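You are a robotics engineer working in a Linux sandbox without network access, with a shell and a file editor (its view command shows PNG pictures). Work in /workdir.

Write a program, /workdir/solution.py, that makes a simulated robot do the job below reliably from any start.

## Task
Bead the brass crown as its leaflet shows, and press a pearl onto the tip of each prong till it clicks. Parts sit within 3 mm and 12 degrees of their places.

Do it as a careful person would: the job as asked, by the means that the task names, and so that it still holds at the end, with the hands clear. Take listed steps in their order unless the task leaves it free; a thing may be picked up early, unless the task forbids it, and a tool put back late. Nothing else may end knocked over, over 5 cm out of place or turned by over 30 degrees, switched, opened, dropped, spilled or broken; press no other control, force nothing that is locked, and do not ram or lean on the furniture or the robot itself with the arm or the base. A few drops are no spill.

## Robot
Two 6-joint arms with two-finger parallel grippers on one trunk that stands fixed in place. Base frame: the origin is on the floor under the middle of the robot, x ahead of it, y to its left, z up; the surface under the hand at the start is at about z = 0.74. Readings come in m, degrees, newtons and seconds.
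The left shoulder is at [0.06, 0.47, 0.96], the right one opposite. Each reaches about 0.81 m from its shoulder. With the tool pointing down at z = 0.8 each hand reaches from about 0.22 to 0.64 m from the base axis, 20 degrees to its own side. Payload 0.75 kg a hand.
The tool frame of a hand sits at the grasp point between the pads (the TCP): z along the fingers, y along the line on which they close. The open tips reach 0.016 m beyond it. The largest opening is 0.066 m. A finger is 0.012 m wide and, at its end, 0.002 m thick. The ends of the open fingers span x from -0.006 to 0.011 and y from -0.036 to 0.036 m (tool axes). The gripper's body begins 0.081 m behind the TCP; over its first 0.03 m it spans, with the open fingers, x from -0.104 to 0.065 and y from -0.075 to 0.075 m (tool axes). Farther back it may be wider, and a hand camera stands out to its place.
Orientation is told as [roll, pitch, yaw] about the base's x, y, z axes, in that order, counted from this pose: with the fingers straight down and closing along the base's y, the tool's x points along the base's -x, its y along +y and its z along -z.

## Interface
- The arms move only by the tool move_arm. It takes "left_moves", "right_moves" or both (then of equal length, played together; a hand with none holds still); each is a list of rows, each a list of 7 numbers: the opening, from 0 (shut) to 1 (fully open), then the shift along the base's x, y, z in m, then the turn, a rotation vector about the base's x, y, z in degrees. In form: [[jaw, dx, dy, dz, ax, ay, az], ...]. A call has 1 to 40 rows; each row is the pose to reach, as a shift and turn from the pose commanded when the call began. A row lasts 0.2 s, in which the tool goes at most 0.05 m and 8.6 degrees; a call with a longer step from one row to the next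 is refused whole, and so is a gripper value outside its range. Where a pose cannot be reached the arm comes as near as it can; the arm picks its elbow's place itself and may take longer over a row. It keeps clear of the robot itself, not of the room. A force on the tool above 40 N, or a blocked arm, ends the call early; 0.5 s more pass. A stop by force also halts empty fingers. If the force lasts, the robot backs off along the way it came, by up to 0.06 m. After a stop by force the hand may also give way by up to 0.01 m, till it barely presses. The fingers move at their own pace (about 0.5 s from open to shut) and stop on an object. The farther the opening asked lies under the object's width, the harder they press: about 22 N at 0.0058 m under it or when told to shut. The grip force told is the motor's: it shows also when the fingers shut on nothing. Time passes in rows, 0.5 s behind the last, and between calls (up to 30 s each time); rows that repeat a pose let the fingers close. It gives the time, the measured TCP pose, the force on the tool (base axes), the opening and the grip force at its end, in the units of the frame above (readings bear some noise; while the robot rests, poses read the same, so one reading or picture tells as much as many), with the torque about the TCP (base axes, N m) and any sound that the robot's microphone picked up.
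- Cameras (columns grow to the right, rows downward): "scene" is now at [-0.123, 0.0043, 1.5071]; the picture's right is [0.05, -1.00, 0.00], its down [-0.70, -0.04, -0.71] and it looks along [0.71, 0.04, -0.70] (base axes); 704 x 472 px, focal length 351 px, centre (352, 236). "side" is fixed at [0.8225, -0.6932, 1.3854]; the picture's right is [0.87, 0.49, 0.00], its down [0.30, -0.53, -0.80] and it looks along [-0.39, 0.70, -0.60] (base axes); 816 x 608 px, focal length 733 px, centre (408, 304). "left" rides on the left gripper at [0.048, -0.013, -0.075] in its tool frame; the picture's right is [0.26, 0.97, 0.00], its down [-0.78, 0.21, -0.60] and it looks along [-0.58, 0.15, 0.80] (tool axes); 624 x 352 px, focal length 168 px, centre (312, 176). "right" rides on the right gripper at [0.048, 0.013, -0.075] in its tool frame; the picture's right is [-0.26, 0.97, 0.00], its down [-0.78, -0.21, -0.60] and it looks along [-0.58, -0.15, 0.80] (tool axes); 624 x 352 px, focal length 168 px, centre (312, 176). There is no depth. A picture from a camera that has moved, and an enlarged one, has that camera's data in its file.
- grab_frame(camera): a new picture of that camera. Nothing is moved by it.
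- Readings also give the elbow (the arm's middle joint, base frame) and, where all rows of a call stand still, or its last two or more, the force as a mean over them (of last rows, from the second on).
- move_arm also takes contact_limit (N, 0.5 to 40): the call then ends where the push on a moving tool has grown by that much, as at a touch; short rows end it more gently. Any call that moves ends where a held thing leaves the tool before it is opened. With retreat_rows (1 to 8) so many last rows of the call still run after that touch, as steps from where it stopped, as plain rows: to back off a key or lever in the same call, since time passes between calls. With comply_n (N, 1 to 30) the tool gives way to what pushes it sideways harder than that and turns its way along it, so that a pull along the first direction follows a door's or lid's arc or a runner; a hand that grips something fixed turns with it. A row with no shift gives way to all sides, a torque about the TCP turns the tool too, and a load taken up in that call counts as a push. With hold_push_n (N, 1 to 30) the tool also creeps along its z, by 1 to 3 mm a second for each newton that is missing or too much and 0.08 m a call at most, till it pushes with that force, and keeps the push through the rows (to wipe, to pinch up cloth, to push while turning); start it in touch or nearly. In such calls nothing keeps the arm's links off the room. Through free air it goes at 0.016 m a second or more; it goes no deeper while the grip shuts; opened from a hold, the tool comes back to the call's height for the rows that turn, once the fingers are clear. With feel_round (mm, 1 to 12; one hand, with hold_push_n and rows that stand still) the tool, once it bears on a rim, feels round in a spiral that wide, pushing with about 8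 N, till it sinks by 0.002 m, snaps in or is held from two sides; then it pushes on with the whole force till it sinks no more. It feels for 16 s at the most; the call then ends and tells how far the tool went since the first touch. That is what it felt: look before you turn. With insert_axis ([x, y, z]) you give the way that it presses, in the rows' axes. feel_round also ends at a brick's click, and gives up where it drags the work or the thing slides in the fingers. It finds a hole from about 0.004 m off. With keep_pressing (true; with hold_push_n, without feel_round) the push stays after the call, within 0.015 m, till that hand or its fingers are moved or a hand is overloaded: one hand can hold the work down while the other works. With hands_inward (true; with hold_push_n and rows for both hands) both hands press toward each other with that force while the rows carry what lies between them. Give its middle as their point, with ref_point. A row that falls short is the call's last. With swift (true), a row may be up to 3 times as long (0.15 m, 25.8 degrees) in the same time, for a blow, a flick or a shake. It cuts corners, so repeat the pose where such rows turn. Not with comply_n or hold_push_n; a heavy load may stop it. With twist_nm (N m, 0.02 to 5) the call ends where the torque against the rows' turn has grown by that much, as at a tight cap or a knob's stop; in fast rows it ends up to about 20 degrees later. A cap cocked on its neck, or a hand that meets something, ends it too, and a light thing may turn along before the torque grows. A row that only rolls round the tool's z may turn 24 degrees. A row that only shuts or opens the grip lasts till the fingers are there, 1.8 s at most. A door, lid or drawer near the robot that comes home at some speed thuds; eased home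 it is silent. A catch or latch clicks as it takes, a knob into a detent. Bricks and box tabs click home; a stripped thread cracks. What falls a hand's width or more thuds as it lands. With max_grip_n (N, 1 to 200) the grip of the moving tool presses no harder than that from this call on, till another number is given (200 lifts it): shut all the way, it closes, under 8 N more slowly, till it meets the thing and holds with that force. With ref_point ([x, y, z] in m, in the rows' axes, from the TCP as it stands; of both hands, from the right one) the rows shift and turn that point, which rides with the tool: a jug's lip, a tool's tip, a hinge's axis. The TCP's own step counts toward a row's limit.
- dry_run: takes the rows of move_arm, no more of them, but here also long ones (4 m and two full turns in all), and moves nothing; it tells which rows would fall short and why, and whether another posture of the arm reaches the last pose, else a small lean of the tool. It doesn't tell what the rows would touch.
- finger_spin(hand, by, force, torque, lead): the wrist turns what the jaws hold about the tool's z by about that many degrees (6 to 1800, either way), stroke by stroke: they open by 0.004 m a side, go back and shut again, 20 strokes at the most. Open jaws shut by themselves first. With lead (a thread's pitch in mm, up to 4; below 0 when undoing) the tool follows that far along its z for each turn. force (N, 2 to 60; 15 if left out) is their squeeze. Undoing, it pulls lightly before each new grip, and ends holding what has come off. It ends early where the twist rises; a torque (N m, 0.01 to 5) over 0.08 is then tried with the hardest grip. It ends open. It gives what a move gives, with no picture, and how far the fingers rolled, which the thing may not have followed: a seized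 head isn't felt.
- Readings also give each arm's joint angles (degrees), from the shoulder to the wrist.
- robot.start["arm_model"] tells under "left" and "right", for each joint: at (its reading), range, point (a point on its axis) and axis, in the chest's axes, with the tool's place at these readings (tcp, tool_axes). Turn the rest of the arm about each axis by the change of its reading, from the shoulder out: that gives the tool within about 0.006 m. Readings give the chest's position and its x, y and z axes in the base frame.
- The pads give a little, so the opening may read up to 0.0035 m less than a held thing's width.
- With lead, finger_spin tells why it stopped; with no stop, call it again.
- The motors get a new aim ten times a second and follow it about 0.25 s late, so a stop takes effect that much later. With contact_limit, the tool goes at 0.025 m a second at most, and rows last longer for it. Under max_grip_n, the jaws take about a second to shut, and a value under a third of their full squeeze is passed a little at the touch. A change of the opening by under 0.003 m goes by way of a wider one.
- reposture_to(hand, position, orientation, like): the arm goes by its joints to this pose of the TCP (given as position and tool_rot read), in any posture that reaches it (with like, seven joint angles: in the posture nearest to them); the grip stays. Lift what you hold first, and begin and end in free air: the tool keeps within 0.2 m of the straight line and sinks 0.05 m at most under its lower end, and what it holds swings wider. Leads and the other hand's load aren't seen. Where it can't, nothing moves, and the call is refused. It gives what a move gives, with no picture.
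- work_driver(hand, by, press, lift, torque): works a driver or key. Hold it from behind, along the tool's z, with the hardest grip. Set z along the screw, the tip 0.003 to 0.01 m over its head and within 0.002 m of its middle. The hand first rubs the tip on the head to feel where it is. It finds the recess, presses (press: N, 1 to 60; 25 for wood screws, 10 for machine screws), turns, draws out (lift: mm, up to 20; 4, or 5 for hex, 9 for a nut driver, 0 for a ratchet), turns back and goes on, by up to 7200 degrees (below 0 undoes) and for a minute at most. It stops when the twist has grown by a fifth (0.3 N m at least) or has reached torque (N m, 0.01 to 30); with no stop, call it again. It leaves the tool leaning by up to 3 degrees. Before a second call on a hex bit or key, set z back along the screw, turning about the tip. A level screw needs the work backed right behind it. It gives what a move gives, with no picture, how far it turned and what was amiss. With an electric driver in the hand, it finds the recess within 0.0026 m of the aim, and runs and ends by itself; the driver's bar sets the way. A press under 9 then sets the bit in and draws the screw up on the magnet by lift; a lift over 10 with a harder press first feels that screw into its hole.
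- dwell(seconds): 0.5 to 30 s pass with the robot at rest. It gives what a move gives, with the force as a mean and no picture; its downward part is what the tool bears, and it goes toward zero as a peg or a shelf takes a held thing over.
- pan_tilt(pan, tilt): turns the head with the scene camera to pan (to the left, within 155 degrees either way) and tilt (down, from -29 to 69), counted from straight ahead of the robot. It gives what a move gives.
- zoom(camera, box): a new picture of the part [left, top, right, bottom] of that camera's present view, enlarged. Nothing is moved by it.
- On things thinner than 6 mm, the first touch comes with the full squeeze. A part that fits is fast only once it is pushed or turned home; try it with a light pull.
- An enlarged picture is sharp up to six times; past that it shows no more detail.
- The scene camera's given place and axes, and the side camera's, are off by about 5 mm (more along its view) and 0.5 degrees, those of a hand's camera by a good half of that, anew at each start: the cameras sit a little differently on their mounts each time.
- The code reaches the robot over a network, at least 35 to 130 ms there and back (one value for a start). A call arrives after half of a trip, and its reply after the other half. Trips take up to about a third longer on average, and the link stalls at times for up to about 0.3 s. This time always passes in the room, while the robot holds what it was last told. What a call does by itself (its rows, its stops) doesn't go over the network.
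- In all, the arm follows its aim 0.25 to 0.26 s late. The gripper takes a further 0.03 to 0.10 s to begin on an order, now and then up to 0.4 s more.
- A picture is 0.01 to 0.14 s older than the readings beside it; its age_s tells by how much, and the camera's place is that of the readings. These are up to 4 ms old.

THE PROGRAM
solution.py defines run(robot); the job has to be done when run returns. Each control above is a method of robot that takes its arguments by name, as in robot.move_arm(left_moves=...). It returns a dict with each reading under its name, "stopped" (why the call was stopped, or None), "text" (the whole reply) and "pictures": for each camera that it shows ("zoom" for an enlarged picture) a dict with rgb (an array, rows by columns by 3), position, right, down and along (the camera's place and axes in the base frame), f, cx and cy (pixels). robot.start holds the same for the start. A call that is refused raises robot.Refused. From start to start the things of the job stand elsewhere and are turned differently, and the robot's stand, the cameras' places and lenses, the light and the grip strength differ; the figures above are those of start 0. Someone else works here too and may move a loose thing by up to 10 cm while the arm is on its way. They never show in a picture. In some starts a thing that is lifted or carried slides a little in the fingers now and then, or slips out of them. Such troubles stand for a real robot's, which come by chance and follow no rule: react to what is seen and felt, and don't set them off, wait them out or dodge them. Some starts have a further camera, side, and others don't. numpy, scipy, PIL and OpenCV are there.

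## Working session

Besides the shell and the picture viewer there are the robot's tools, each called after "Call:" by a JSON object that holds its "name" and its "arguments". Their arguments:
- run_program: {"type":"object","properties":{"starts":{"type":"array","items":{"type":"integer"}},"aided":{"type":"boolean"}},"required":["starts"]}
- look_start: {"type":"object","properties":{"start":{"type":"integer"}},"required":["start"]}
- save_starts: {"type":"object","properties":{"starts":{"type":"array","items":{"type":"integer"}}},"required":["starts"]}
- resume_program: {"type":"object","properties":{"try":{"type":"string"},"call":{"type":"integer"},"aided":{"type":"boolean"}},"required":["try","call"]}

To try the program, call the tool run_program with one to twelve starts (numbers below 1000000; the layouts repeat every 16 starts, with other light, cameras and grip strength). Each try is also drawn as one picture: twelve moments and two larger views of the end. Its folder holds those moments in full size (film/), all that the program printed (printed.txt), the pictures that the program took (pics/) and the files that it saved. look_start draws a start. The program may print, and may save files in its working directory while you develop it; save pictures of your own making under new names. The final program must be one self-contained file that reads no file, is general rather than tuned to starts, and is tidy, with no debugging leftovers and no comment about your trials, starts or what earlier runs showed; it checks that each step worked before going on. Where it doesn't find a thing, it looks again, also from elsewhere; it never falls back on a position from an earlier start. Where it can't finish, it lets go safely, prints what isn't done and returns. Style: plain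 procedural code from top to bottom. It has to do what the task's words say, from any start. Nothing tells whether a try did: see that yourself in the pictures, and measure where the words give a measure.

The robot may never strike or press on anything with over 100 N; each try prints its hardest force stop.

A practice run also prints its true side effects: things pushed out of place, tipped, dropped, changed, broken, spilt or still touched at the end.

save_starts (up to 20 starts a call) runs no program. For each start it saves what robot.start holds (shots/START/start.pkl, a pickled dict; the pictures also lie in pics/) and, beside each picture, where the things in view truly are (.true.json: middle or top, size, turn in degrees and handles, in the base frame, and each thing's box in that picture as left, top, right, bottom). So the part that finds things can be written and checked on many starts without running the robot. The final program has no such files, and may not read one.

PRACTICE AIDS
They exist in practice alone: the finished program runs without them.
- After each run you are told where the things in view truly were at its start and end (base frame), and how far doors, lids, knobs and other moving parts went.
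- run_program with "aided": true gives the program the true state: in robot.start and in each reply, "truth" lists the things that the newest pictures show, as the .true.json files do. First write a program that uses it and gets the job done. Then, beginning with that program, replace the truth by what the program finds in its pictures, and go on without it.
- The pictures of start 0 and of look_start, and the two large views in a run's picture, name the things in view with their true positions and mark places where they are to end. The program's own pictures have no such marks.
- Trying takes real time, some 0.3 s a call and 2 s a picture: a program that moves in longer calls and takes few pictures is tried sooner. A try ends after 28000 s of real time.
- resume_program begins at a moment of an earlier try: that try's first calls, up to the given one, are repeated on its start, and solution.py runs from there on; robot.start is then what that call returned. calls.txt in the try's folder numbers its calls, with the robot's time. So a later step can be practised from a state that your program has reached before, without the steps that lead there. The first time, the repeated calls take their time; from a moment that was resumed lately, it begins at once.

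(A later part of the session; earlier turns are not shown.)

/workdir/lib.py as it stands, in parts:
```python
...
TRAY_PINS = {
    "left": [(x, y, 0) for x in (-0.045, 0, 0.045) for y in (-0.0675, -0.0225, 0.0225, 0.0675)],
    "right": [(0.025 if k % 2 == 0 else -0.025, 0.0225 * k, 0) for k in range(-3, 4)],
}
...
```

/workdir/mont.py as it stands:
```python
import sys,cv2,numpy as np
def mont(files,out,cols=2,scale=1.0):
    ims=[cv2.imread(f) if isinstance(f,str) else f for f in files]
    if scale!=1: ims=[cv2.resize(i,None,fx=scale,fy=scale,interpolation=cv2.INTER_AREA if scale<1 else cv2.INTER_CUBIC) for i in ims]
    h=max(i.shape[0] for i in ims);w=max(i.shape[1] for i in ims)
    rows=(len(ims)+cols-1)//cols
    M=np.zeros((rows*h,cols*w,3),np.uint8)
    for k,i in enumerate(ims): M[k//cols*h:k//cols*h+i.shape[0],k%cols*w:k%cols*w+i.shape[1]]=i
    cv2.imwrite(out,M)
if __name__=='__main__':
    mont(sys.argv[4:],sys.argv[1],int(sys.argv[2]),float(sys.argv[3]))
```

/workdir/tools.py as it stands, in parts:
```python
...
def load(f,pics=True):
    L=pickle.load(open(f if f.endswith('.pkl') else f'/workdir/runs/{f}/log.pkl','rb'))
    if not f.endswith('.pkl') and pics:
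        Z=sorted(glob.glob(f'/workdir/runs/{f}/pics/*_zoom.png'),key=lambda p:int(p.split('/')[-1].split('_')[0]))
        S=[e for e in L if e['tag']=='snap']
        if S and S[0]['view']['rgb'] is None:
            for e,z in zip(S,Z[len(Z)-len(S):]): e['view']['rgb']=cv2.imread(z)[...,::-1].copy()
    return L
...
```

```bash
cd /workdir && tail -28 /tmp/bash_jobs.1000/952b0475375f/stdout | cut -c1-200; cat /tmp/bash_jobs.1000/952b0475375f/stderr; python3 - <<'E'
import pickle,numpy as np
res=pickle.load(open('/workdir/sv.pkl','rb'))
for R in [(3,1),(4,2,1),(3,3,1)]:
    print(R)
    for x in res:
        if x[0]==R and ((x[3]=='T' and x[5]<.45 and x[4] not in('orange','purple')) or (x[3]=='F' and x[5]>.42)): print('  ',x[1][-7:],x[2],x[3],x[4],round(float(x[5]),2),np.round(x[6],3))
E
```

```text
runs/014_start0/say.txt: 319 SETBACK 8 1.2367
--
runs/014_start0/say.txt- 336 lowered -0.0055
runs/014_start0/say.txt- 337 lowered -0.0039
(3, 1)
   blue 41 [0.5, 0.54, 0.55, 0.56, 0.57, 0.58, 0.59] | false 0 []
   green 63 [0.0, 0.44, 0.47, 0.47, 0.48, 0.51, 0.51] | false 1 [0.15]
   purple 0 [] | false 51 [0.73, 0.73, 0.72, 0.72, 0.72, 0.72, 0.71, 0.71]
   red 65 [0.51, 0.56, 0.57, 0.57, 0.58, 0.58, 0.59] | false 2 [0.6, 0.52]
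   orange 0 [] | false 85 [0.69, 0.67, 0.67, 0.66, 0.66, 0.66, 0.66, 0.65]
   yellow 40 [0.37, 0.39, 0.42, 0.48, 0.5, 0.5, 0.52] | false 60 [0.39, 0.38, 0.38, 0.37, 0.37, 0.36, 0.35, 0.34]
   pearl 353 [0.0, 0.0, 0.0, 0.0, 0.0, 0.0, 0.39] | false 106 [0.43, 0.42, 0.42, 0.42, 0.4, 0.4, 0.38, 0.38]
(4, 2, 1)
   blue 41 [0.51, 0.54, 0.55, 0.56, 0.57, 0.58, 0.59] | false 0 []
   green 63 [0.0, 0.44, 0.47, 0.47, 0.48, 0.51, 0.51] | false 0 []
   purple 0 [] | false 51 [0.73, 0.73, 0.72, 0.72, 0.72, 0.72, 0.71, 0.71]
   red 65 [0.51, 0.57, 0.57, 0.57, 0.58, 0.58, 0.59] | false 2 [0.61, 0.52]
   orange 0 [] | false 75 [0.69, 0.67, 0.67, 0.67, 0.66, 0.66, 0.66, 0.65]
   yellow 40 [0.37, 0.39, 0.42, 0.48, 0.5, 0.5, 0.52] | false 45 [0.4, 0.39, 0.39, 0.38, 0.38, 0.37, 0.37, 0.36]
   pearl 353 [0.0, 0.0, 0.0, 0.0, 0.0, 0.0, 0.41] | false 73 [0.44, 0.44, 0.42, 0.42, 0.42, 0.4, 0.39, 0.38]
(3, 3, 1)
   blue 41 [0.5, 0.54, 0.55, 0.56, 0.57, 0.58, 0.59] | false 0 []
   green 63 [0.0, 0.44, 0.47, 0.47, 0.48, 0.51, 0.51] | false 0 []
   purple 0 [] | false 51 [0.73, 0.73, 0.72, 0.72, 0.72, 0.72, 0.71, 0.71]
   red 65 [0.51, 0.56, 0.57, 0.57, 0.58, 0.59, 0.59] | false 2 [0.6, 0.52]
   orange 0 [] | false 71 [0.69, 0.67, 0.67, 0.66, 0.66, 0.66, 0.66, 0.65]
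   yellow 40 [0.37, 0.39, 0.42, 0.48, 0.5, 0.51, 0.53] | false 49 [0.4, 0.39, 0.38, 0.38, 0.37, 0.37, 0.37, 0.35]
   pearl 353 [0.0, 0.0, 0.0, 0.0, 0.0, 0.0, 0.53] | false 98 [0.44, 0.43, 0.42, 0.42, 0.4, 0.39, 0.39, 0.38]

real	16m40.178s
user	31m32.098s
sys	1m2.753s
(3, 1)
   _start0 1 F orange 0.65 [ 0.01   0.3   -0.026]
   _start0 1 F purple 0.63 [ 0.008  0.255 -0.028]
   _start0 3 F purple 0.62 [-0.091  0.122 -0.034]
   _start0 3 F red 0.6 [-0.097  0.079 -0.032]
   _start0 3 F orange 0.53 [-0.068  0.316 -0.032]
   _start0 4 F purple 0.65 [-0.093  0.126 -0.034]
   _start0 4 F orange 0.52 [-0.068  0.317 -0.032]
   _start0 4 F red 0.52 [-0.099  0.082 -0.032]
   start12 1 F orange 0.62 [ 0.008  0.306 -0.026]
   start12 1 F purple 0.61 [ 0.006  0.26  -0.028]
   start12 3 F purple 0.66 [ 0.006  0.261 -0.028]
   start12 3 F orange 0.62 [ 0.008  0.306 -0.026]
   start14 1 F purple 0.69 [ 0.004  0.244 -0.028]
   start14 1 F orange 0.57 [ 0.     0.289 -0.026]
   start14 3 F purple 0.69 [ 0.004  0.244 -0.028]
   start14 3 F orange 0.56 [ 0.     0.289 -0.026]
   start14 4 F purple 0.67 [ 0.004  0.244 -0.028]
   start14 4 F orange 0.57 [ 0.     0.289 -0.026]
   _start3 1 F purple 0.59 [ 0.008  0.237 -0.028]
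   _start3 1 F orange 0.59 [ 0.006  0.282 -0.026]
   _start3 3 T green 0.44 [ 0.458 -0.043  0.747]
   _start3 3 T green 0.0 [0.258 0.161 0.747]
   _start3 3 F purple 0.6 [ 0.009  0.237 -0.028]
   _start3 3 F orange 0.58 [ 0.006  0.282 -0.026]
   _start0 1 F orange 0.66 [ 0.01   0.3   -0.026]
   _start0 1 F purple 0.62 [ 0.008  0.255 -0.028]
   _start0 1 F pearl 0.43 [ 0.146 -0.102 -0.035]
   start10 1 F purple 0.7 [-0.001  0.262 -0.028]
   start10 1 F orange 0.59 [-0.001  0.307 -0.026]
   start15 1 F purple 0.6 [ 0.02   0.233 -0.028]
   start15 1 F orange 0.58 [ 0.019  0.279 -0.026]
   _start5 1 F purple 0.66 [ 0.005  0.268 -0.028]
   _start5 1 F orange 0.63 [ 0.001  0.313 -0.026]
   start17 1 F purple 0.71 [-0.003  0.263 -0.028]
   start17 1 F orange 0.66 [-0.003  0.308 -0.026]
   start17 3 F purple 0.7 [-0.003  0.263 -0.028]
   start17 3 F orange 0.65 [-0.003  0.308 -0.026]
   start17 4 F purple 0.72 [-0.003  0.263 -0.028]
   start17 4 F orange 0.65 [-0.003  0.308 -0.026]
   start18 1 T yellow 0.42 [0.538 0.328 0.751]
   start18 1 F purple 0.66 [-0.002  0.261 -0.028]
   start18 1 F orange 0.43 [-0.002  0.306 -0.026]
   start18 3 T yellow 0.39 [0.537 0.328 0.751]
   start18 3 F purple 0.68 [-0.003  0.261 -0.028]
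   start18 3 F orange 0.5 [-0.003  0.306 -0.026]
   start18 4 T yellow 0.37 [0.537 0.328 0.751]
   start18 4 F purple 0.7 [-0.003  0.261 -0.028]
   start18 4 F orange 0.6 [-0.003  0.307 -0.026]
   start19 1 F purple 0.66 [ 0.008  0.237 -0.028]
   start19 1 F orange 0.6 [ 0.006  0.282 -0.026]
   start19 3 F purple 0.65 [ 0.008  0.237 -0.028]
   start19 3 F orange 0.59 [ 0.006  0.282 -0.026]
   start19 4 F purple 0.65 [ 0.008  0.237 -0.028]
   start19 4 F orange 0.6 [ 0.006  0.282 -0.026]
   start20 1 F purple 0.68 [-0.001  0.262 -0.028]
   start20 1 F orange 0.59 [-0.     0.307 -0.026]
   start20 3 F purple 0.67 [-0.001  0.262 -0.028]
   start20 3 F orange 0.6 [-0.     0.307 -0.026]
   start20 4 F purple 0.67 [-0.001  0.262 -0.028]
   start20 4 F orange 0.59 [-0.     0.307 -0.026]
   start22 1 F purple 0.67 [ 0.008  0.246 -0.028]
   start22 1 F orange 0.62 [ 0.005  0.291 -0.026]
   start22 3 F purple 0.67 [ 0.01   0.244 -0.028]
   start22 3 F orange 0.66 [ 0.007  0.289 -0.026]
   start22 4 F orange 0.66 [ 0.007  0.289 -0.026]
   start22 4 F purple 0.64 [ 0.01   0.244 -0.028]
   start23 1 T pearl 0.0 [ 0.567 -0.316  0.746]
   start23 1 F purple 0.7 [-0.     0.262 -0.028]
   start23 1 F orange 0.61 [ 0.     0.307 -0.026]
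   start23 3 T pearl 0.0 [ 0.567 -0.316  0.746]
   start23 3 F purple 0.73 [-0.001  0.263 -0.028]
   start23 3 F orange 0.62 [-0.001  0.309 -0.026]
   start23 4 T pearl 0.0 [ 0.567 -0.316  0.746]
   start23 4 F purple 0.71 [-0.001  0.263 -0.028]
   start23 4 F orange 0.63 [-0.001  0.309 -0.026]
   start24 1 F purple 0.62 [-0.001  0.262 -0.028]
   start24 1 F orange 0.52 [ 0.     0.307 -0.026]
   start24 3 F purple 0.62 [-0.001  0.262 -0.028]
   start24 3 F orange 0.53 [-0.     0.307 -0.026]
   start24 4 F purple 0.62 [-0.001  0.262 -0.028]
   start24 4 F orange 0.52 [ 0.     0.307 -0.026]
   start25 1 F purple 0.69 [ 0.001  0.261 -0.028]
   start25 1 F orange 0.65 [ 0.001  0.306 -0.026]
   start25 1 F pearl 0.42 [-0.002 -0.076 -0.011]
   start25 3 T pearl 0.39 [ 0.666 -0.271  0.747]
   start25 3 F purple 0.7 [ 0.001  0.261 -0.028]
   start25 3 F orange 0.64 [ 0.001  0.306 -0.026]
   start25 4 F purple 0.69 [ 0.001  0.261 -0.028]
   start25 4 F orange 0.64 [ 0.001  0.306 -0.026]
   start27 1 F purple 0.72 [-0.002  0.261 -0.028]
   start27 1 F orange 0.67 [-0.002  0.306 -0.026]
   start27 3 F purple 0.72 [-0.003  0.261 -0.028]
   start27 3 F orange 0.67 [-0.003  0.306 -0.026]
   start27 4 F purple 0.73 [-0.003  0.262 -0.028]
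   start27 4 F orange 0.69 [-0.003  0.306 -0.026]
   start28 1 T pearl 0.0 [ 0.57  -0.29   0.746]
   start28 1 F purple 0.67 [ 0.004  0.261 -0.028]
   start28 1 F orange 0.6 [ 0.005  0.306 -0.026]
   start28 3 T pearl 0.0 [ 0.57  -0.29   0.746]
   start28 3 F purple 0.68 [ 0.004  0.261 -0.028]
   start28 3 F orange 0.61 [ 0.005  0.306 -0.026]
   start28 4 T pearl 0.0 [ 0.57  -0.29   0.746]
   start28 4 F purple 0.68 [ 0.004  0.261 -0.028]
   start28 4 F orange 0.61 [ 0.005  0.306 -0.026]
   start29 1 F purple 0.68 [ 0.004  0.266 -0.028]
   start29 1 F orange 0.62 [ 0.005  0.311 -0.026]
   start29 3 F purple 0.63 [ 0.003  0.266 -0.028]
   start29 3 F orange 0.61 [ 0.004  0.311 -0.026]
   start29 4 F purple 0.62 [ 0.003  0.266 -0.028]
   start29 4 F orange 0.61 [ 0.004  0.311 -0.026]
   start31 1 F purple 0.67 [ 0.02   0.234 -0.028]
   start31 1 F orange 0.57 [ 0.017  0.279 -0.026]
   start31 3 F purple 0.71 [ 0.02   0.234 -0.028]
   start31 3 F orange 0.58 [ 0.017  0.278 -0.026]
   start31 4 F purple 0.72 [ 0.02   0.234 -0.028]
   start31 4 F orange 0.58 [ 0.017  0.278 -0.026]
(4, 2, 1)
   _start0 1 F orange 0.65 [ 0.01   0.3   -0.026]
   _start0 1 F purple 0.63 [ 0.008  0.255 -0.028]
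   _start0 3 F purple 0.62 [-0.091  0.122 -0.034]
   _start0 3 F red 0.61 [-0.097  0.079 -0.032]
   _start0 3 F orange 0.53 [-0.068  0.316 -0.032]
   _start0 3 F pearl 0.44 [ 0.146 -0.102 -0.035]
   _start0 4 F purple 0.65 [-0.093  0.126 -0.034]
   _start0 4 F red 0.52 [-0.099  0.082 -0.032]
   _start0 4 F orange 0.52 [-0.068  0.316 -0.032]
   start12 1 F orange 0.62 [ 0.008  0.306 -0.026]
   start12 1 F purple 0.6 [ 0.006  0.26  -0.028]
   start12 3 F purple 0.66 [ 0.006  0.261 -0.028]
   start12 3 F orange 0.61 [ 0.008  0.306 -0.026]
   start14 1 F purple 0.69 [ 0.004  0.244 -0.028]
   start14 1 F orange 0.58 [ 0.     0.289 -0.026]
   start14 3 F purple 0.69 [ 0.004  0.244 -0.028]
   start14 3 F orange 0.56 [ 0.001  0.289 -0.026]
   start14 4 F purple 0.67 [ 0.004  0.244 -0.028]
   start14 4 F orange 0.57 [ 0.     0.289 -0.026]
   _start3 1 F purple 0.59 [ 0.008  0.237 -0.028]
   _start3 1 F orange 0.59 [ 0.006  0.282 -0.026]
   _start3 3 T green 0.44 [ 0.458 -0.043  0.747]
   _start3 3 T green 0.0 [0.258 0.161 0.747]
   _start3 3 F purple 0.6 [ 0.009  0.237 -0.028]
   _start3 3 F orange 0.58 [ 0.006  0.282 -0.026]
   _start0 1 F orange 0.66 [ 0.01   0.3   -0.026]
   _start0 1 F purple 0.62 [ 0.008  0.255 -0.028]
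   _start0 1 F pearl 0.44 [ 0.146 -0.102 -0.035]
   start10 1 F purple 0.7 [-0.001  0.262 -0.028]
   start10 1 F orange 0.59 [-0.001  0.307 -0.026]
   start15 1 F purple 0.6 [ 0.02   0.233 -0.028]
   start15 1 F orange 0.57 [ 0.019  0.279 -0.026]
   _start5 1 F purple 0.66 [ 0.005  0.268 -0.028]
   _start5 1 F orange 0.63 [ 0.001  0.313 -0.026]
   start17 1 F purple 0.72 [-0.003  0.263 -0.028]
   start17 1 F orange 0.67 [-0.003  0.308 -0.026]
   start17 3 F purple 0.7 [-0.003  0.263 -0.028]
   start17 3 F orange 0.65 [-0.003  0.308 -0.026]
   start17 4 F purple 0.72 [-0.003  0.263 -0.028]
   start17 4 F orange 0.65 [-0.003  0.308 -0.026]
   start18 1 T yellow 0.42 [0.538 0.328 0.751]
   start18 1 F purple 0.65 [-0.002  0.261 -0.028]
   start18 1 F orange 0.43 [-0.002  0.306 -0.026]
   start18 3 T yellow 0.39 [0.537 0.328 0.751]
   start18 3 F purple 0.68 [-0.003  0.261 -0.028]
   start18 3 F orange 0.5 [-0.003  0.306 -0.026]
   start18 4 T yellow 0.37 [0.537 0.328 0.751]
   start18 4 F purple 0.7 [-0.003  0.261 -0.028]
   start18 4 F orange 0.61 [-0.003  0.307 -0.026]
   start19 1 F purple 0.66 [ 0.008  0.237 -0.028]
   start19 1 F orange 0.6 [ 0.006  0.282 -0.026]
   start19 3 F purple 0.66 [ 0.008  0.237 -0.028]
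   start19 3 F orange 0.59 [ 0.006  0.282 -0.026]
   start19 4 F purple 0.65 [ 0.008  0.237 -0.028]
   start19 4 F orange 0.6 [ 0.006  0.282 -0.026]
   start20 1 F purple 0.68 [-0.001  0.262 -0.028]
   start20 1 F orange 0.59 [-0.     0.307 -0.026]
   start20 3 F purple 0.67 [-0.001  0.262 -0.028]
   start20 3 F orange 0.6 [-0.     0.307 -0.026]
   start20 4 F purple 0.67 [-0.001  0.262 -0.028]
   start20 4 F orange 0.59 [-0.     0.307 -0.026]
   start22 1 F purple 0.66 [ 0.008  0.246 -0.028]
   start22 1 F orange 0.63 [ 0.005  0.291 -0.026]
   start22 3 F purple 0.67 [ 0.01   0.244 -0.028]
   start22 3 F orange 0.66 [ 0.007  0.289 -0.026]
   start22 4 F orange 0.66 [ 0.007  0.289 -0.026]
   start22 4 F purple 0.64 [ 0.01   0.244 -0.028]
   start23 1 T pearl 0.0 [ 0.567 -0.316  0.746]
   start23 1 F purple 0.7 [-0.     0.262 -0.028]
   start23 1 F orange 0.6 [ 0.     0.307 -0.026]
   start23 3 T pearl 0.0 [ 0.567 -0.316  0.746]
   start23 3 F purple 0.73 [-0.001  0.263 -0.028]
   start23 3 F orange 0.62 [-0.001  0.309 -0.026]
   start23 4 T pearl 0.0 [ 0.567 -0.316  0.746]
   start23 4 F purple 0.71 [-0.001  0.263 -0.028]
   start23 4 F orange 0.63 [-0.001  0.309 -0.026]
   start24 1 F purple 0.61 [-0.001  0.262 -0.028]
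   start24 1 F orange 0.52 [ 0.     0.307 -0.026]
   start24 3 F purple 0.62 [-0.001  0.262 -0.028]
   start24 3 F orange 0.54 [-0.     0.307 -0.026]
   start24 4 F purple 0.62 [-0.001  0.262 -0.028]
   start24 4 F orange 0.52 [ 0.     0.307 -0.026]
   start25 1 F purple 0.7 [ 0.001  0.261 -0.028]
   start25 1 F orange 0.65 [ 0.001  0.306 -0.026]
   start25 1 F pearl 0.42 [-0.002 -0.076 -0.011]
   start25 3 T pearl 0.41 [ 0.666 -0.271  0.747]
   start25 3 F purple 0.7 [ 0.001  0.261 -0.028]
   start25 3 F orange 0.64 [ 0.001  0.306 -0.026]
   start25 4 T pearl 0.41 [ 0.666 -0.271  0.747]
   start25 4 F purple 0.7 [ 0.001  0.261 -0.028]
   start25 4 F orange 0.64 [ 0.001  0.306 -0.026]
   start27 1 F purple 0.71 [-0.002  0.261 -0.028]
   start27 1 F orange 0.67 [-0.002  0.306 -0.026]
   start27 3 F purple 0.72 [-0.003  0.261 -0.028]
   start27 3 F orange 0.67 [-0.003  0.306 -0.026]
   start27 4 F purple 0.73 [-0.003  0.262 -0.028]
   start27 4 F orange 0.69 [-0.003  0.306 -0.026]
   start28 1 T pearl 0.0 [ 0.57  -0.29   0.746]
   start28 1 F purple 0.67 [ 0.004  0.261 -0.028]
   start28 1 F orange 0.6 [ 0.005  0.306 -0.026]
   start28 1 F pearl 0.42 [-0.052  0.341 -0.029]
   start28 3 T pearl 0.0 [ 0.57  -0.29   0.746]
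   start28 3 F purple 0.68 [ 0.004  0.261 -0.028]
   start28 3 F orange 0.61 [ 0.005  0.306 -0.026]
   start28 4 T pearl 0.0 [ 0.57  -0.29   0.746]
   start28 4 F purple 0.68 [ 0.004  0.261 -0.028]
   start28 4 F orange 0.61 [ 0.005  0.305 -0.026]
   start29 1 F purple 0.68 [ 0.004  0.266 -0.028]
   start29 1 F orange 0.62 [ 0.005  0.311 -0.026]
   start29 3 F purple 0.63 [ 0.003  0.266 -0.028]
   start29 3 F orange 0.61 [ 0.004  0.311 -0.026]
   start29 4 F purple 0.62 [ 0.003  0.266 -0.028]
   start29 4 F orange 0.61 [ 0.004  0.311 -0.026]
   start31 1 F purple 0.68 [ 0.019  0.234 -0.028]
   start31 1 F orange 0.58 [ 0.017  0.279 -0.026]
   start31 3 F purple 0.71 [ 0.02   0.234 -0.028]
   start31 3 F orange 0.58 [ 0.017  0.278 -0.026]
   start31 4 F purple 0.72 [ 0.02   0.234 -0.028]
   start31 4 F orange 0.59 [ 0.017  0.278 -0.026]
(3, 3, 1)
   _start0 1 F orange 0.65 [ 0.01   0.3   -0.026]
   _start0 1 F purple 0.63 [ 0.008  0.255 -0.028]
   _start0 3 F purple 0.62 [-0.091  0.122 -0.034]
   _start0 3 F red 0.6 [-0.097  0.079 -0.032]
   _start0 3 F orange 0.53 [-0.068  0.316 -0.032]
   _start0 3 F pearl 0.43 [ 0.146 -0.102 -0.035]
   _start0 4 F purple 0.65 [-0.093  0.126 -0.034]
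   _start0 4 F orange 0.52 [-0.068  0.317 -0.032]
   _start0 4 F red 0.52 [-0.099  0.082 -0.032]
   _start0 4 F pearl 0.42 [ 0.146 -0.101 -0.035]
   start12 1 F orange 0.62 [ 0.008  0.306 -0.026]
   start12 1 F purple 0.6 [ 0.006  0.26  -0.028]
   start12 3 F purple 0.66 [ 0.006  0.261 -0.028]
   start12 3 F orange 0.61 [ 0.008  0.306 -0.026]
   start14 1 F purple 0.69 [ 0.004  0.244 -0.028]
   start14 1 F orange 0.58 [ 0.001  0.289 -0.026]
   start14 3 F purple 0.69 [ 0.004  0.244 -0.028]
   start14 3 F orange 0.56 [ 0.001  0.289 -0.026]
   start14 4 F purple 0.67 [ 0.004  0.244 -0.028]
   start14 4 F orange 0.57 [ 0.     0.289 -0.026]
   _start3 1 F purple 0.6 [ 0.008  0.237 -0.028]
   _start3 1 F orange 0.59 [ 0.006  0.282 -0.026]
   _start3 3 T green 0.44 [ 0.458 -0.043  0.747]
   _start3 3 T green 0.0 [0.258 0.161 0.747]
   _start3 3 F purple 0.6 [ 0.009  0.237 -0.028]
   _start3 3 F orange 0.58 [ 0.006  0.282 -0.026]
   _start0 1 F orange 0.66 [ 0.01   0.3   -0.026]
   _start0 1 F purple 0.62 [ 0.008  0.255 -0.028]
   _start0 1 F pearl 0.44 [ 0.146 -0.102 -0.035]
   start10 1 F purple 0.7 [-0.001  0.262 -0.028]
   start10 1 F orange 0.59 [-0.001  0.307 -0.026]
   start15 1 F purple 0.6 [ 0.02   0.233 -0.028]
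   start15 1 F orange 0.57 [ 0.019  0.279 -0.026]
   _start5 1 F purple 0.66 [ 0.005  0.268 -0.028]
   _start5 1 F orange 0.63 [ 0.001  0.313 -0.026]
   start17 1 F purple 0.71 [-0.003  0.263 -0.028]
   start17 1 F orange 0.66 [-0.003  0.308 -0.026]
   start17 3 F purple 0.7 [-0.003  0.263 -0.028]
   start17 3 F orange 0.65 [-0.003  0.308 -0.026]
   start17 4 F purple 0.72 [-0.003  0.263 -0.028]
   start17 4 F orange 0.65 [-0.003  0.308 -0.026]
   start18 1 T yellow 0.42 [0.538 0.328 0.751]
   start18 1 F purple 0.65 [-0.002  0.261 -0.028]
   start18 1 F orange 0.43 [-0.002  0.306 -0.026]
   start18 3 T yellow 0.39 [0.537 0.328 0.751]
   start18 3 F purple 0.68 [-0.003  0.261 -0.028]
   start18 3 F orange 0.5 [-0.003  0.306 -0.026]
   start18 4 T yellow 0.37 [0.537 0.328 0.751]
   start18 4 F purple 0.7 [-0.003  0.261 -0.028]
   start18 4 F orange 0.61 [-0.003  0.307 -0.026]
   start19 1 F purple 0.66 [ 0.008  0.237 -0.028]
   start19 1 F orange 0.6 [ 0.006  0.282 -0.026]
   start19 3 F purple 0.66 [ 0.008  0.237 -0.028]
   start19 3 F orange 0.59 [ 0.006  0.282 -0.026]
   start19 4 F purple 0.65 [ 0.008  0.237 -0.028]
   start19 4 F orange 0.6 [ 0.006  0.282 -0.026]
   start20 1 F purple 0.68 [-0.001  0.262 -0.028]
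   start20 1 F orange 0.59 [-0.     0.307 -0.026]
   start20 3 F purple 0.67 [-0.001  0.262 -0.028]
   start20 3 F orange 0.6 [-0.     0.307 -0.026]
   start20 4 F purple 0.67 [-0.001  0.262 -0.028]
   start20 4 F orange 0.59 [-0.     0.307 -0.026]
   start22 1 F purple 0.66 [ 0.008  0.246 -0.028]
   start22 1 F orange 0.62 [ 0.005  0.291 -0.026]
   start22 3 F purple 0.67 [ 0.01   0.244 -0.028]
   start22 3 F orange 0.66 [ 0.007  0.289 -0.026]
   start22 4 F orange 0.66 [ 0.007  0.289 -0.026]
   start22 4 F purple 0.64 [ 0.01   0.244 -0.028]
   start23 1 T pearl 0.0 [ 0.567 -0.316  0.746]
   start23 1 F purple 0.7 [-0.     0.262 -0.028]
   start23 1 F orange 0.61 [ 0.     0.307 -0.026]
   start23 3 T pearl 0.0 [ 0.567 -0.316  0.746]
   start23 3 F purple 0.73 [-0.001  0.263 -0.028]
   start23 3 F orange 0.62 [-0.001  0.309 -0.026]
   start23 4 T pearl 0.0 [ 0.567 -0.316  0.746]
   start23 4 F purple 0.71 [-0.001  0.263 -0.028]
   start23 4 F orange 0.63 [-0.001  0.309 -0.026]
   start24 1 F purple 0.63 [-0.001  0.262 -0.028]
   start24 1 F orange 0.52 [ 0.     0.307 -0.026]
   start24 3 F purple 0.62 [-0.001  0.262 -0.028]
   start24 3 F orange 0.54 [-0.     0.307 -0.026]
   start24 4 F purple 0.62 [-0.001  0.262 -0.028]
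   start24 4 F orange 0.52 [ 0.     0.307 -0.026]
   start25 1 F purple 0.69 [ 0.001  0.261 -0.028]
   start25 1 F orange 0.65 [ 0.001  0.306 -0.026]
   start25 1 F pearl 0.42 [-0.002 -0.076 -0.011]
   start25 3 F purple 0.7 [ 0.001  0.261 -0.028]
   start25 3 F orange 0.64 [ 0.001  0.306 -0.026]
   start25 4 F purple 0.69 [ 0.001  0.261 -0.028]
   start25 4 F orange 0.64 [ 0.001  0.306 -0.026]
   start27 1 F purple 0.72 [-0.002  0.261 -0.028]
   start27 1 F orange 0.67 [-0.002  0.306 -0.026]
   start27 3 F purple 0.72 [-0.003  0.261 -0.028]
   start27 3 F orange 0.67 [-0.003  0.306 -0.026]
   start27 4 F purple 0.73 [-0.003  0.262 -0.028]
   start27 4 F orange 0.69 [-0.003  0.306 -0.026]
   start28 1 T pearl 0.0 [ 0.57  -0.29   0.746]
   start28 1 F purple 0.67 [ 0.004  0.261 -0.028]
   start28 1 F orange 0.6 [ 0.005  0.306 -0.026]
   start28 3 T pearl 0.0 [ 0.57  -0.29   0.746]
   start28 3 F purple 0.68 [ 0.004  0.261 -0.028]
   start28 3 F orange 0.61 [ 0.005  0.306 -0.026]
   start28 4 T pearl 0.0 [ 0.57  -0.29   0.746]
   start28 4 F purple 0.68 [ 0.004  0.261 -0.028]
   start28 4 F orange 0.61 [ 0.005  0.305 -0.026]
   start29 1 F purple 0.68 [ 0.004  0.266 -0.028]
   start29 1 F orange 0.62 [ 0.005  0.311 -0.026]
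   start29 3 F purple 0.63 [ 0.003  0.266 -0.028]
   start29 3 F orange 0.61 [ 0.004  0.311 -0.026]
   start29 4 F purple 0.62 [ 0.003  0.266 -0.028]
   start29 4 F orange 0.61 [ 0.004  0.311 -0.026]
   start31 1 F purple 0.68 [ 0.019  0.234 -0.028]
   start31 1 F orange 0.57 [ 0.017  0.279 -0.026]
   start31 3 F purple 0.71 [ 0.02   0.234 -0.028]
   start31 3 F orange 0.58 [ 0.017  0.278 -0.026]
   start31 4 F purple 0.72 [ 0.02   0.234 -0.028]
   start31 4 F orange 0.58 [ 0.017  0.278 -0.026]
```

```bash
cd /workdir && python3 t16.py 016_start18 134 144 | cut -c1-130 | head -30; grep -h "stopped:" runs/016*/say.txt runs/036*/say.txt | cut -c1-160; grep -h "^ *[0-9]* lowered -\?0\.\|lowered 0\." runs/016*/say.txt | awk '{printf "%s:%s ",$1,$3}' | cut -c1-1500
```

```text
134 move left t240.6 rows4 p[380.4 244.  758.6] F[-0.6, 0.9, 2.1] g14.6  
   >> gap 0.0146
135 move left t242.5 rows6 p[379.4 246.  772.4] F[4.2, -5.4, -8.9] g14.6  
136 zoom left t0.0  
   travel 0.78
137 move left t247.2 rows19 p[333.4 129.7 768.3] F[-4.4, 6.3, 5.5] g14.6  
138 move left t249.0 rows6 p[333.8 130.1 761.2] F[-2.9, 3.2, 6.5] g14.6  
   >> lowered -0.0072
139 move left t251.0 rows6 p[334.5 129.3 758.1] F[-9.7, 9.9, 13.8] g14.6  
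   >> lowered -0.0031
140 move left t252.9 rows6 p[334.8 129.  758. ] F[-15.9, 17.3, 23.1] g14.6  
   >> lowered -0.0001
141 move left t253.7 rows4 p[337.7 130.5 758. ] F[-1.6, -0.7, 0.9] g25.3 stopped in row 2 (left hand): the force on the tool passe
   >> stopped: stopped in row 2 (left hand): the force on the tool passed its limit at 40 N (the readings are f
142 repo left t254.6 rows0 p[337.7 130.5 758. ] F[-0.6, -0.3, 1.3] g25.3  
143 move left t256.6 rows7 p[329.4 138.6 783.6] F[6.4, -7.0, -8.4] g25.5  
   >> PLAN right blue [345.0 140.0 740.0] 6 tilt 38 room 0.0275 0.0061
   travel 0.78
144 move left t263.4 rows29 p[306.7 458.3 963.4] F[6.5, -0.7, -2.0] g25.5  
   travel 0.78
 141 stopped: stopped in row 2 (left hand): the force on the tool passed its limit at 40 N (the readings are from after the stop); the commanded pose is now the
  27 stopped: None time: 93.2
169:-0.0055 170:-0.0065 171:-0.0011 389:-0.0066 390:-0.0035 391:-0.0003 432:-0.0089 433:-0.0016 138:-0.0072 139:-0.0031 140:-0.0001 180:-0.0066 181:-0.0042 182:-0.0001 219:-0.0065 220:-0.0036 221:0.0001 423:-0.0062 424:-0.0046 425:-0.0001 469:-0.0072 470:-0.0054 471:-0.0001 522:-0.0072 523:-0.0058 524:-0.0005 111:-0.0070 112:-0.0031 113:-0.0000 146:-0.0072 147:-0.0016 186:-0.0069 187:-0.0058 188:-0.0002 386:-0.0080 387:-0.0024 388:-0.0000 430:-0.0076 431:-0.0002 111:-0.0065 112:-0.0046 113:-0.0001 155:-0.0072 156:-0.0024 157:0.0000 198:-0.0084 199:-0.0028 200:-0.0002 450:-0.0063 451:-0.0059 452:-0.0002 139:-0.0059 140:-0.0050 141:-0.0002 185:-0.0074 186:-0.0030 187:0.0002 395:-0.0060 396:-0.0054 397:0.0001 440:-0.0059 441:-0.0064 442:-0.0003 112:-0.0069 113:-0.0044 114:-0.0000 157:-0.0065 158:-0.0055 159:-0.0001 212:-0.0068 213:-0.0048 214:-0.0000 259:-0.0067 260:-0.0013 115:-0.0058 116:-0.0052 117:-0.0003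 155:-0.0074 156:-0.0051 157:-0.0002 194:-0.0071 195:-0.0044 196:-0.0001 405:-0.0064 406:-0.0017 446:-0.0070 447:-0.0057 448:-0.0001 489:-0.0069 490:-0.0029 491:-0.0002 114:-0.0064 115:-0.0052 116:-0.0003 154:-0.0069 155:-0.0008 191:-0.0061 192:-0.0048 193:-0.0002 275:-0.0067 276:-0.0048 277:-0.0004 417:-0.0059 418:-0.0034 419:-0.0001 456:-0.0071 457:-0.0048 458:-0.0002 503:-0.0072 504:-0.0004 148:-0.0057 149:-0.0036 150:0.0001 189:-0.0063 190:-0.0052 191:-0.0000 264:-0.0063 265:-0.0023 266:-0.0004 425:-0.0045 426:-0.0034 427:-0.0002 479:-0.0072 480:-0.0019 129:-0.0079 130:-
```

```bash
cd /workdir && cat > t34.py <<'E'
from tools import *
import collections
D=collections.defaultdict(list)
for f in sorted(glob.glob('runs/01[3-7]_*')+glob.glob('runs/034_*')):
    try: L=load(f.split('/')[-1],False)
    except Exception: continue
    for e in [e for e in L if e['tag']=='survey'][:2]:
        for p in e['parts']:
            o=[(m+a@pin-p['foot'])[:2] for n,(a,m) in e['trays'].items() for pin in TRAY_PINS[n]]
            o=min(o,key=np.linalg.norm);d=np.linalg.norm(o)
            if d<.015 and p['kind'] not in('orange','purple'): D[int(f.split('start')[1])%16,p['kind'],tuple((p['foot'][:2]*50).round())].append('%.1f@%d'%(1000*d,np.degrees(np.arctan2(o[1],o[0]))))
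            if p['kind'] in('orange','purple'): D['decoy'].append(round(1000*d,1))
d=D.pop('decoy');print('decoy',np.percentile(d,[50,75,90,97]))
for k in sorted(D): print(k[:2],D[k])
E
python3 t34.py
```

```text
decoy [0.8  1.3  1.65 3.81]
(0, 'pearl') ['14.6@-117']
(0, 'pearl') ['13.3@-105', '13.3@-105', '13.3@-104', '13.4@-105', '13.2@-106']
(0, 'red') ['4.8@-114', '4.2@-100', '4.7@-109', '4.1@-104']
(0, 'red') ['5.0@-131']
(2, 'blue') ['15.0@176', '14.7@175']
(2, 'green') ['8.7@-174', '8.7@-175']
(2, 'pearl') ['10.3@93', '10.3@93']
(2, 'pearl') ['11.2@97', '11.2@97']
(5, 'red') ['4.4@68', '4.5@64', '4.0@71']
(6, 'red') ['10.3@103']
(7, 'red') ['9.4@164']
(8, 'red') ['11.1@71']
(8, 'red') ['14.1@-54']
(9, 'blue') ['11.6@-4']
(10, 'green') ['13.9@116', '14.6@113']
(10, 'red') ['7.4@-138', '7.8@-141', '10.4@-150']
(11, 'green') ['10.8@161']
(13, 'green') ['10.2@95']
(14, 'red') ['8.5@21', '8.6@22']
(15, 'green') ['1.6@10']
(15, 'green') ['9.0@-126']
(15, 'green') ['8.7@-127']
(15, 'green') ['0.6@-172']
```

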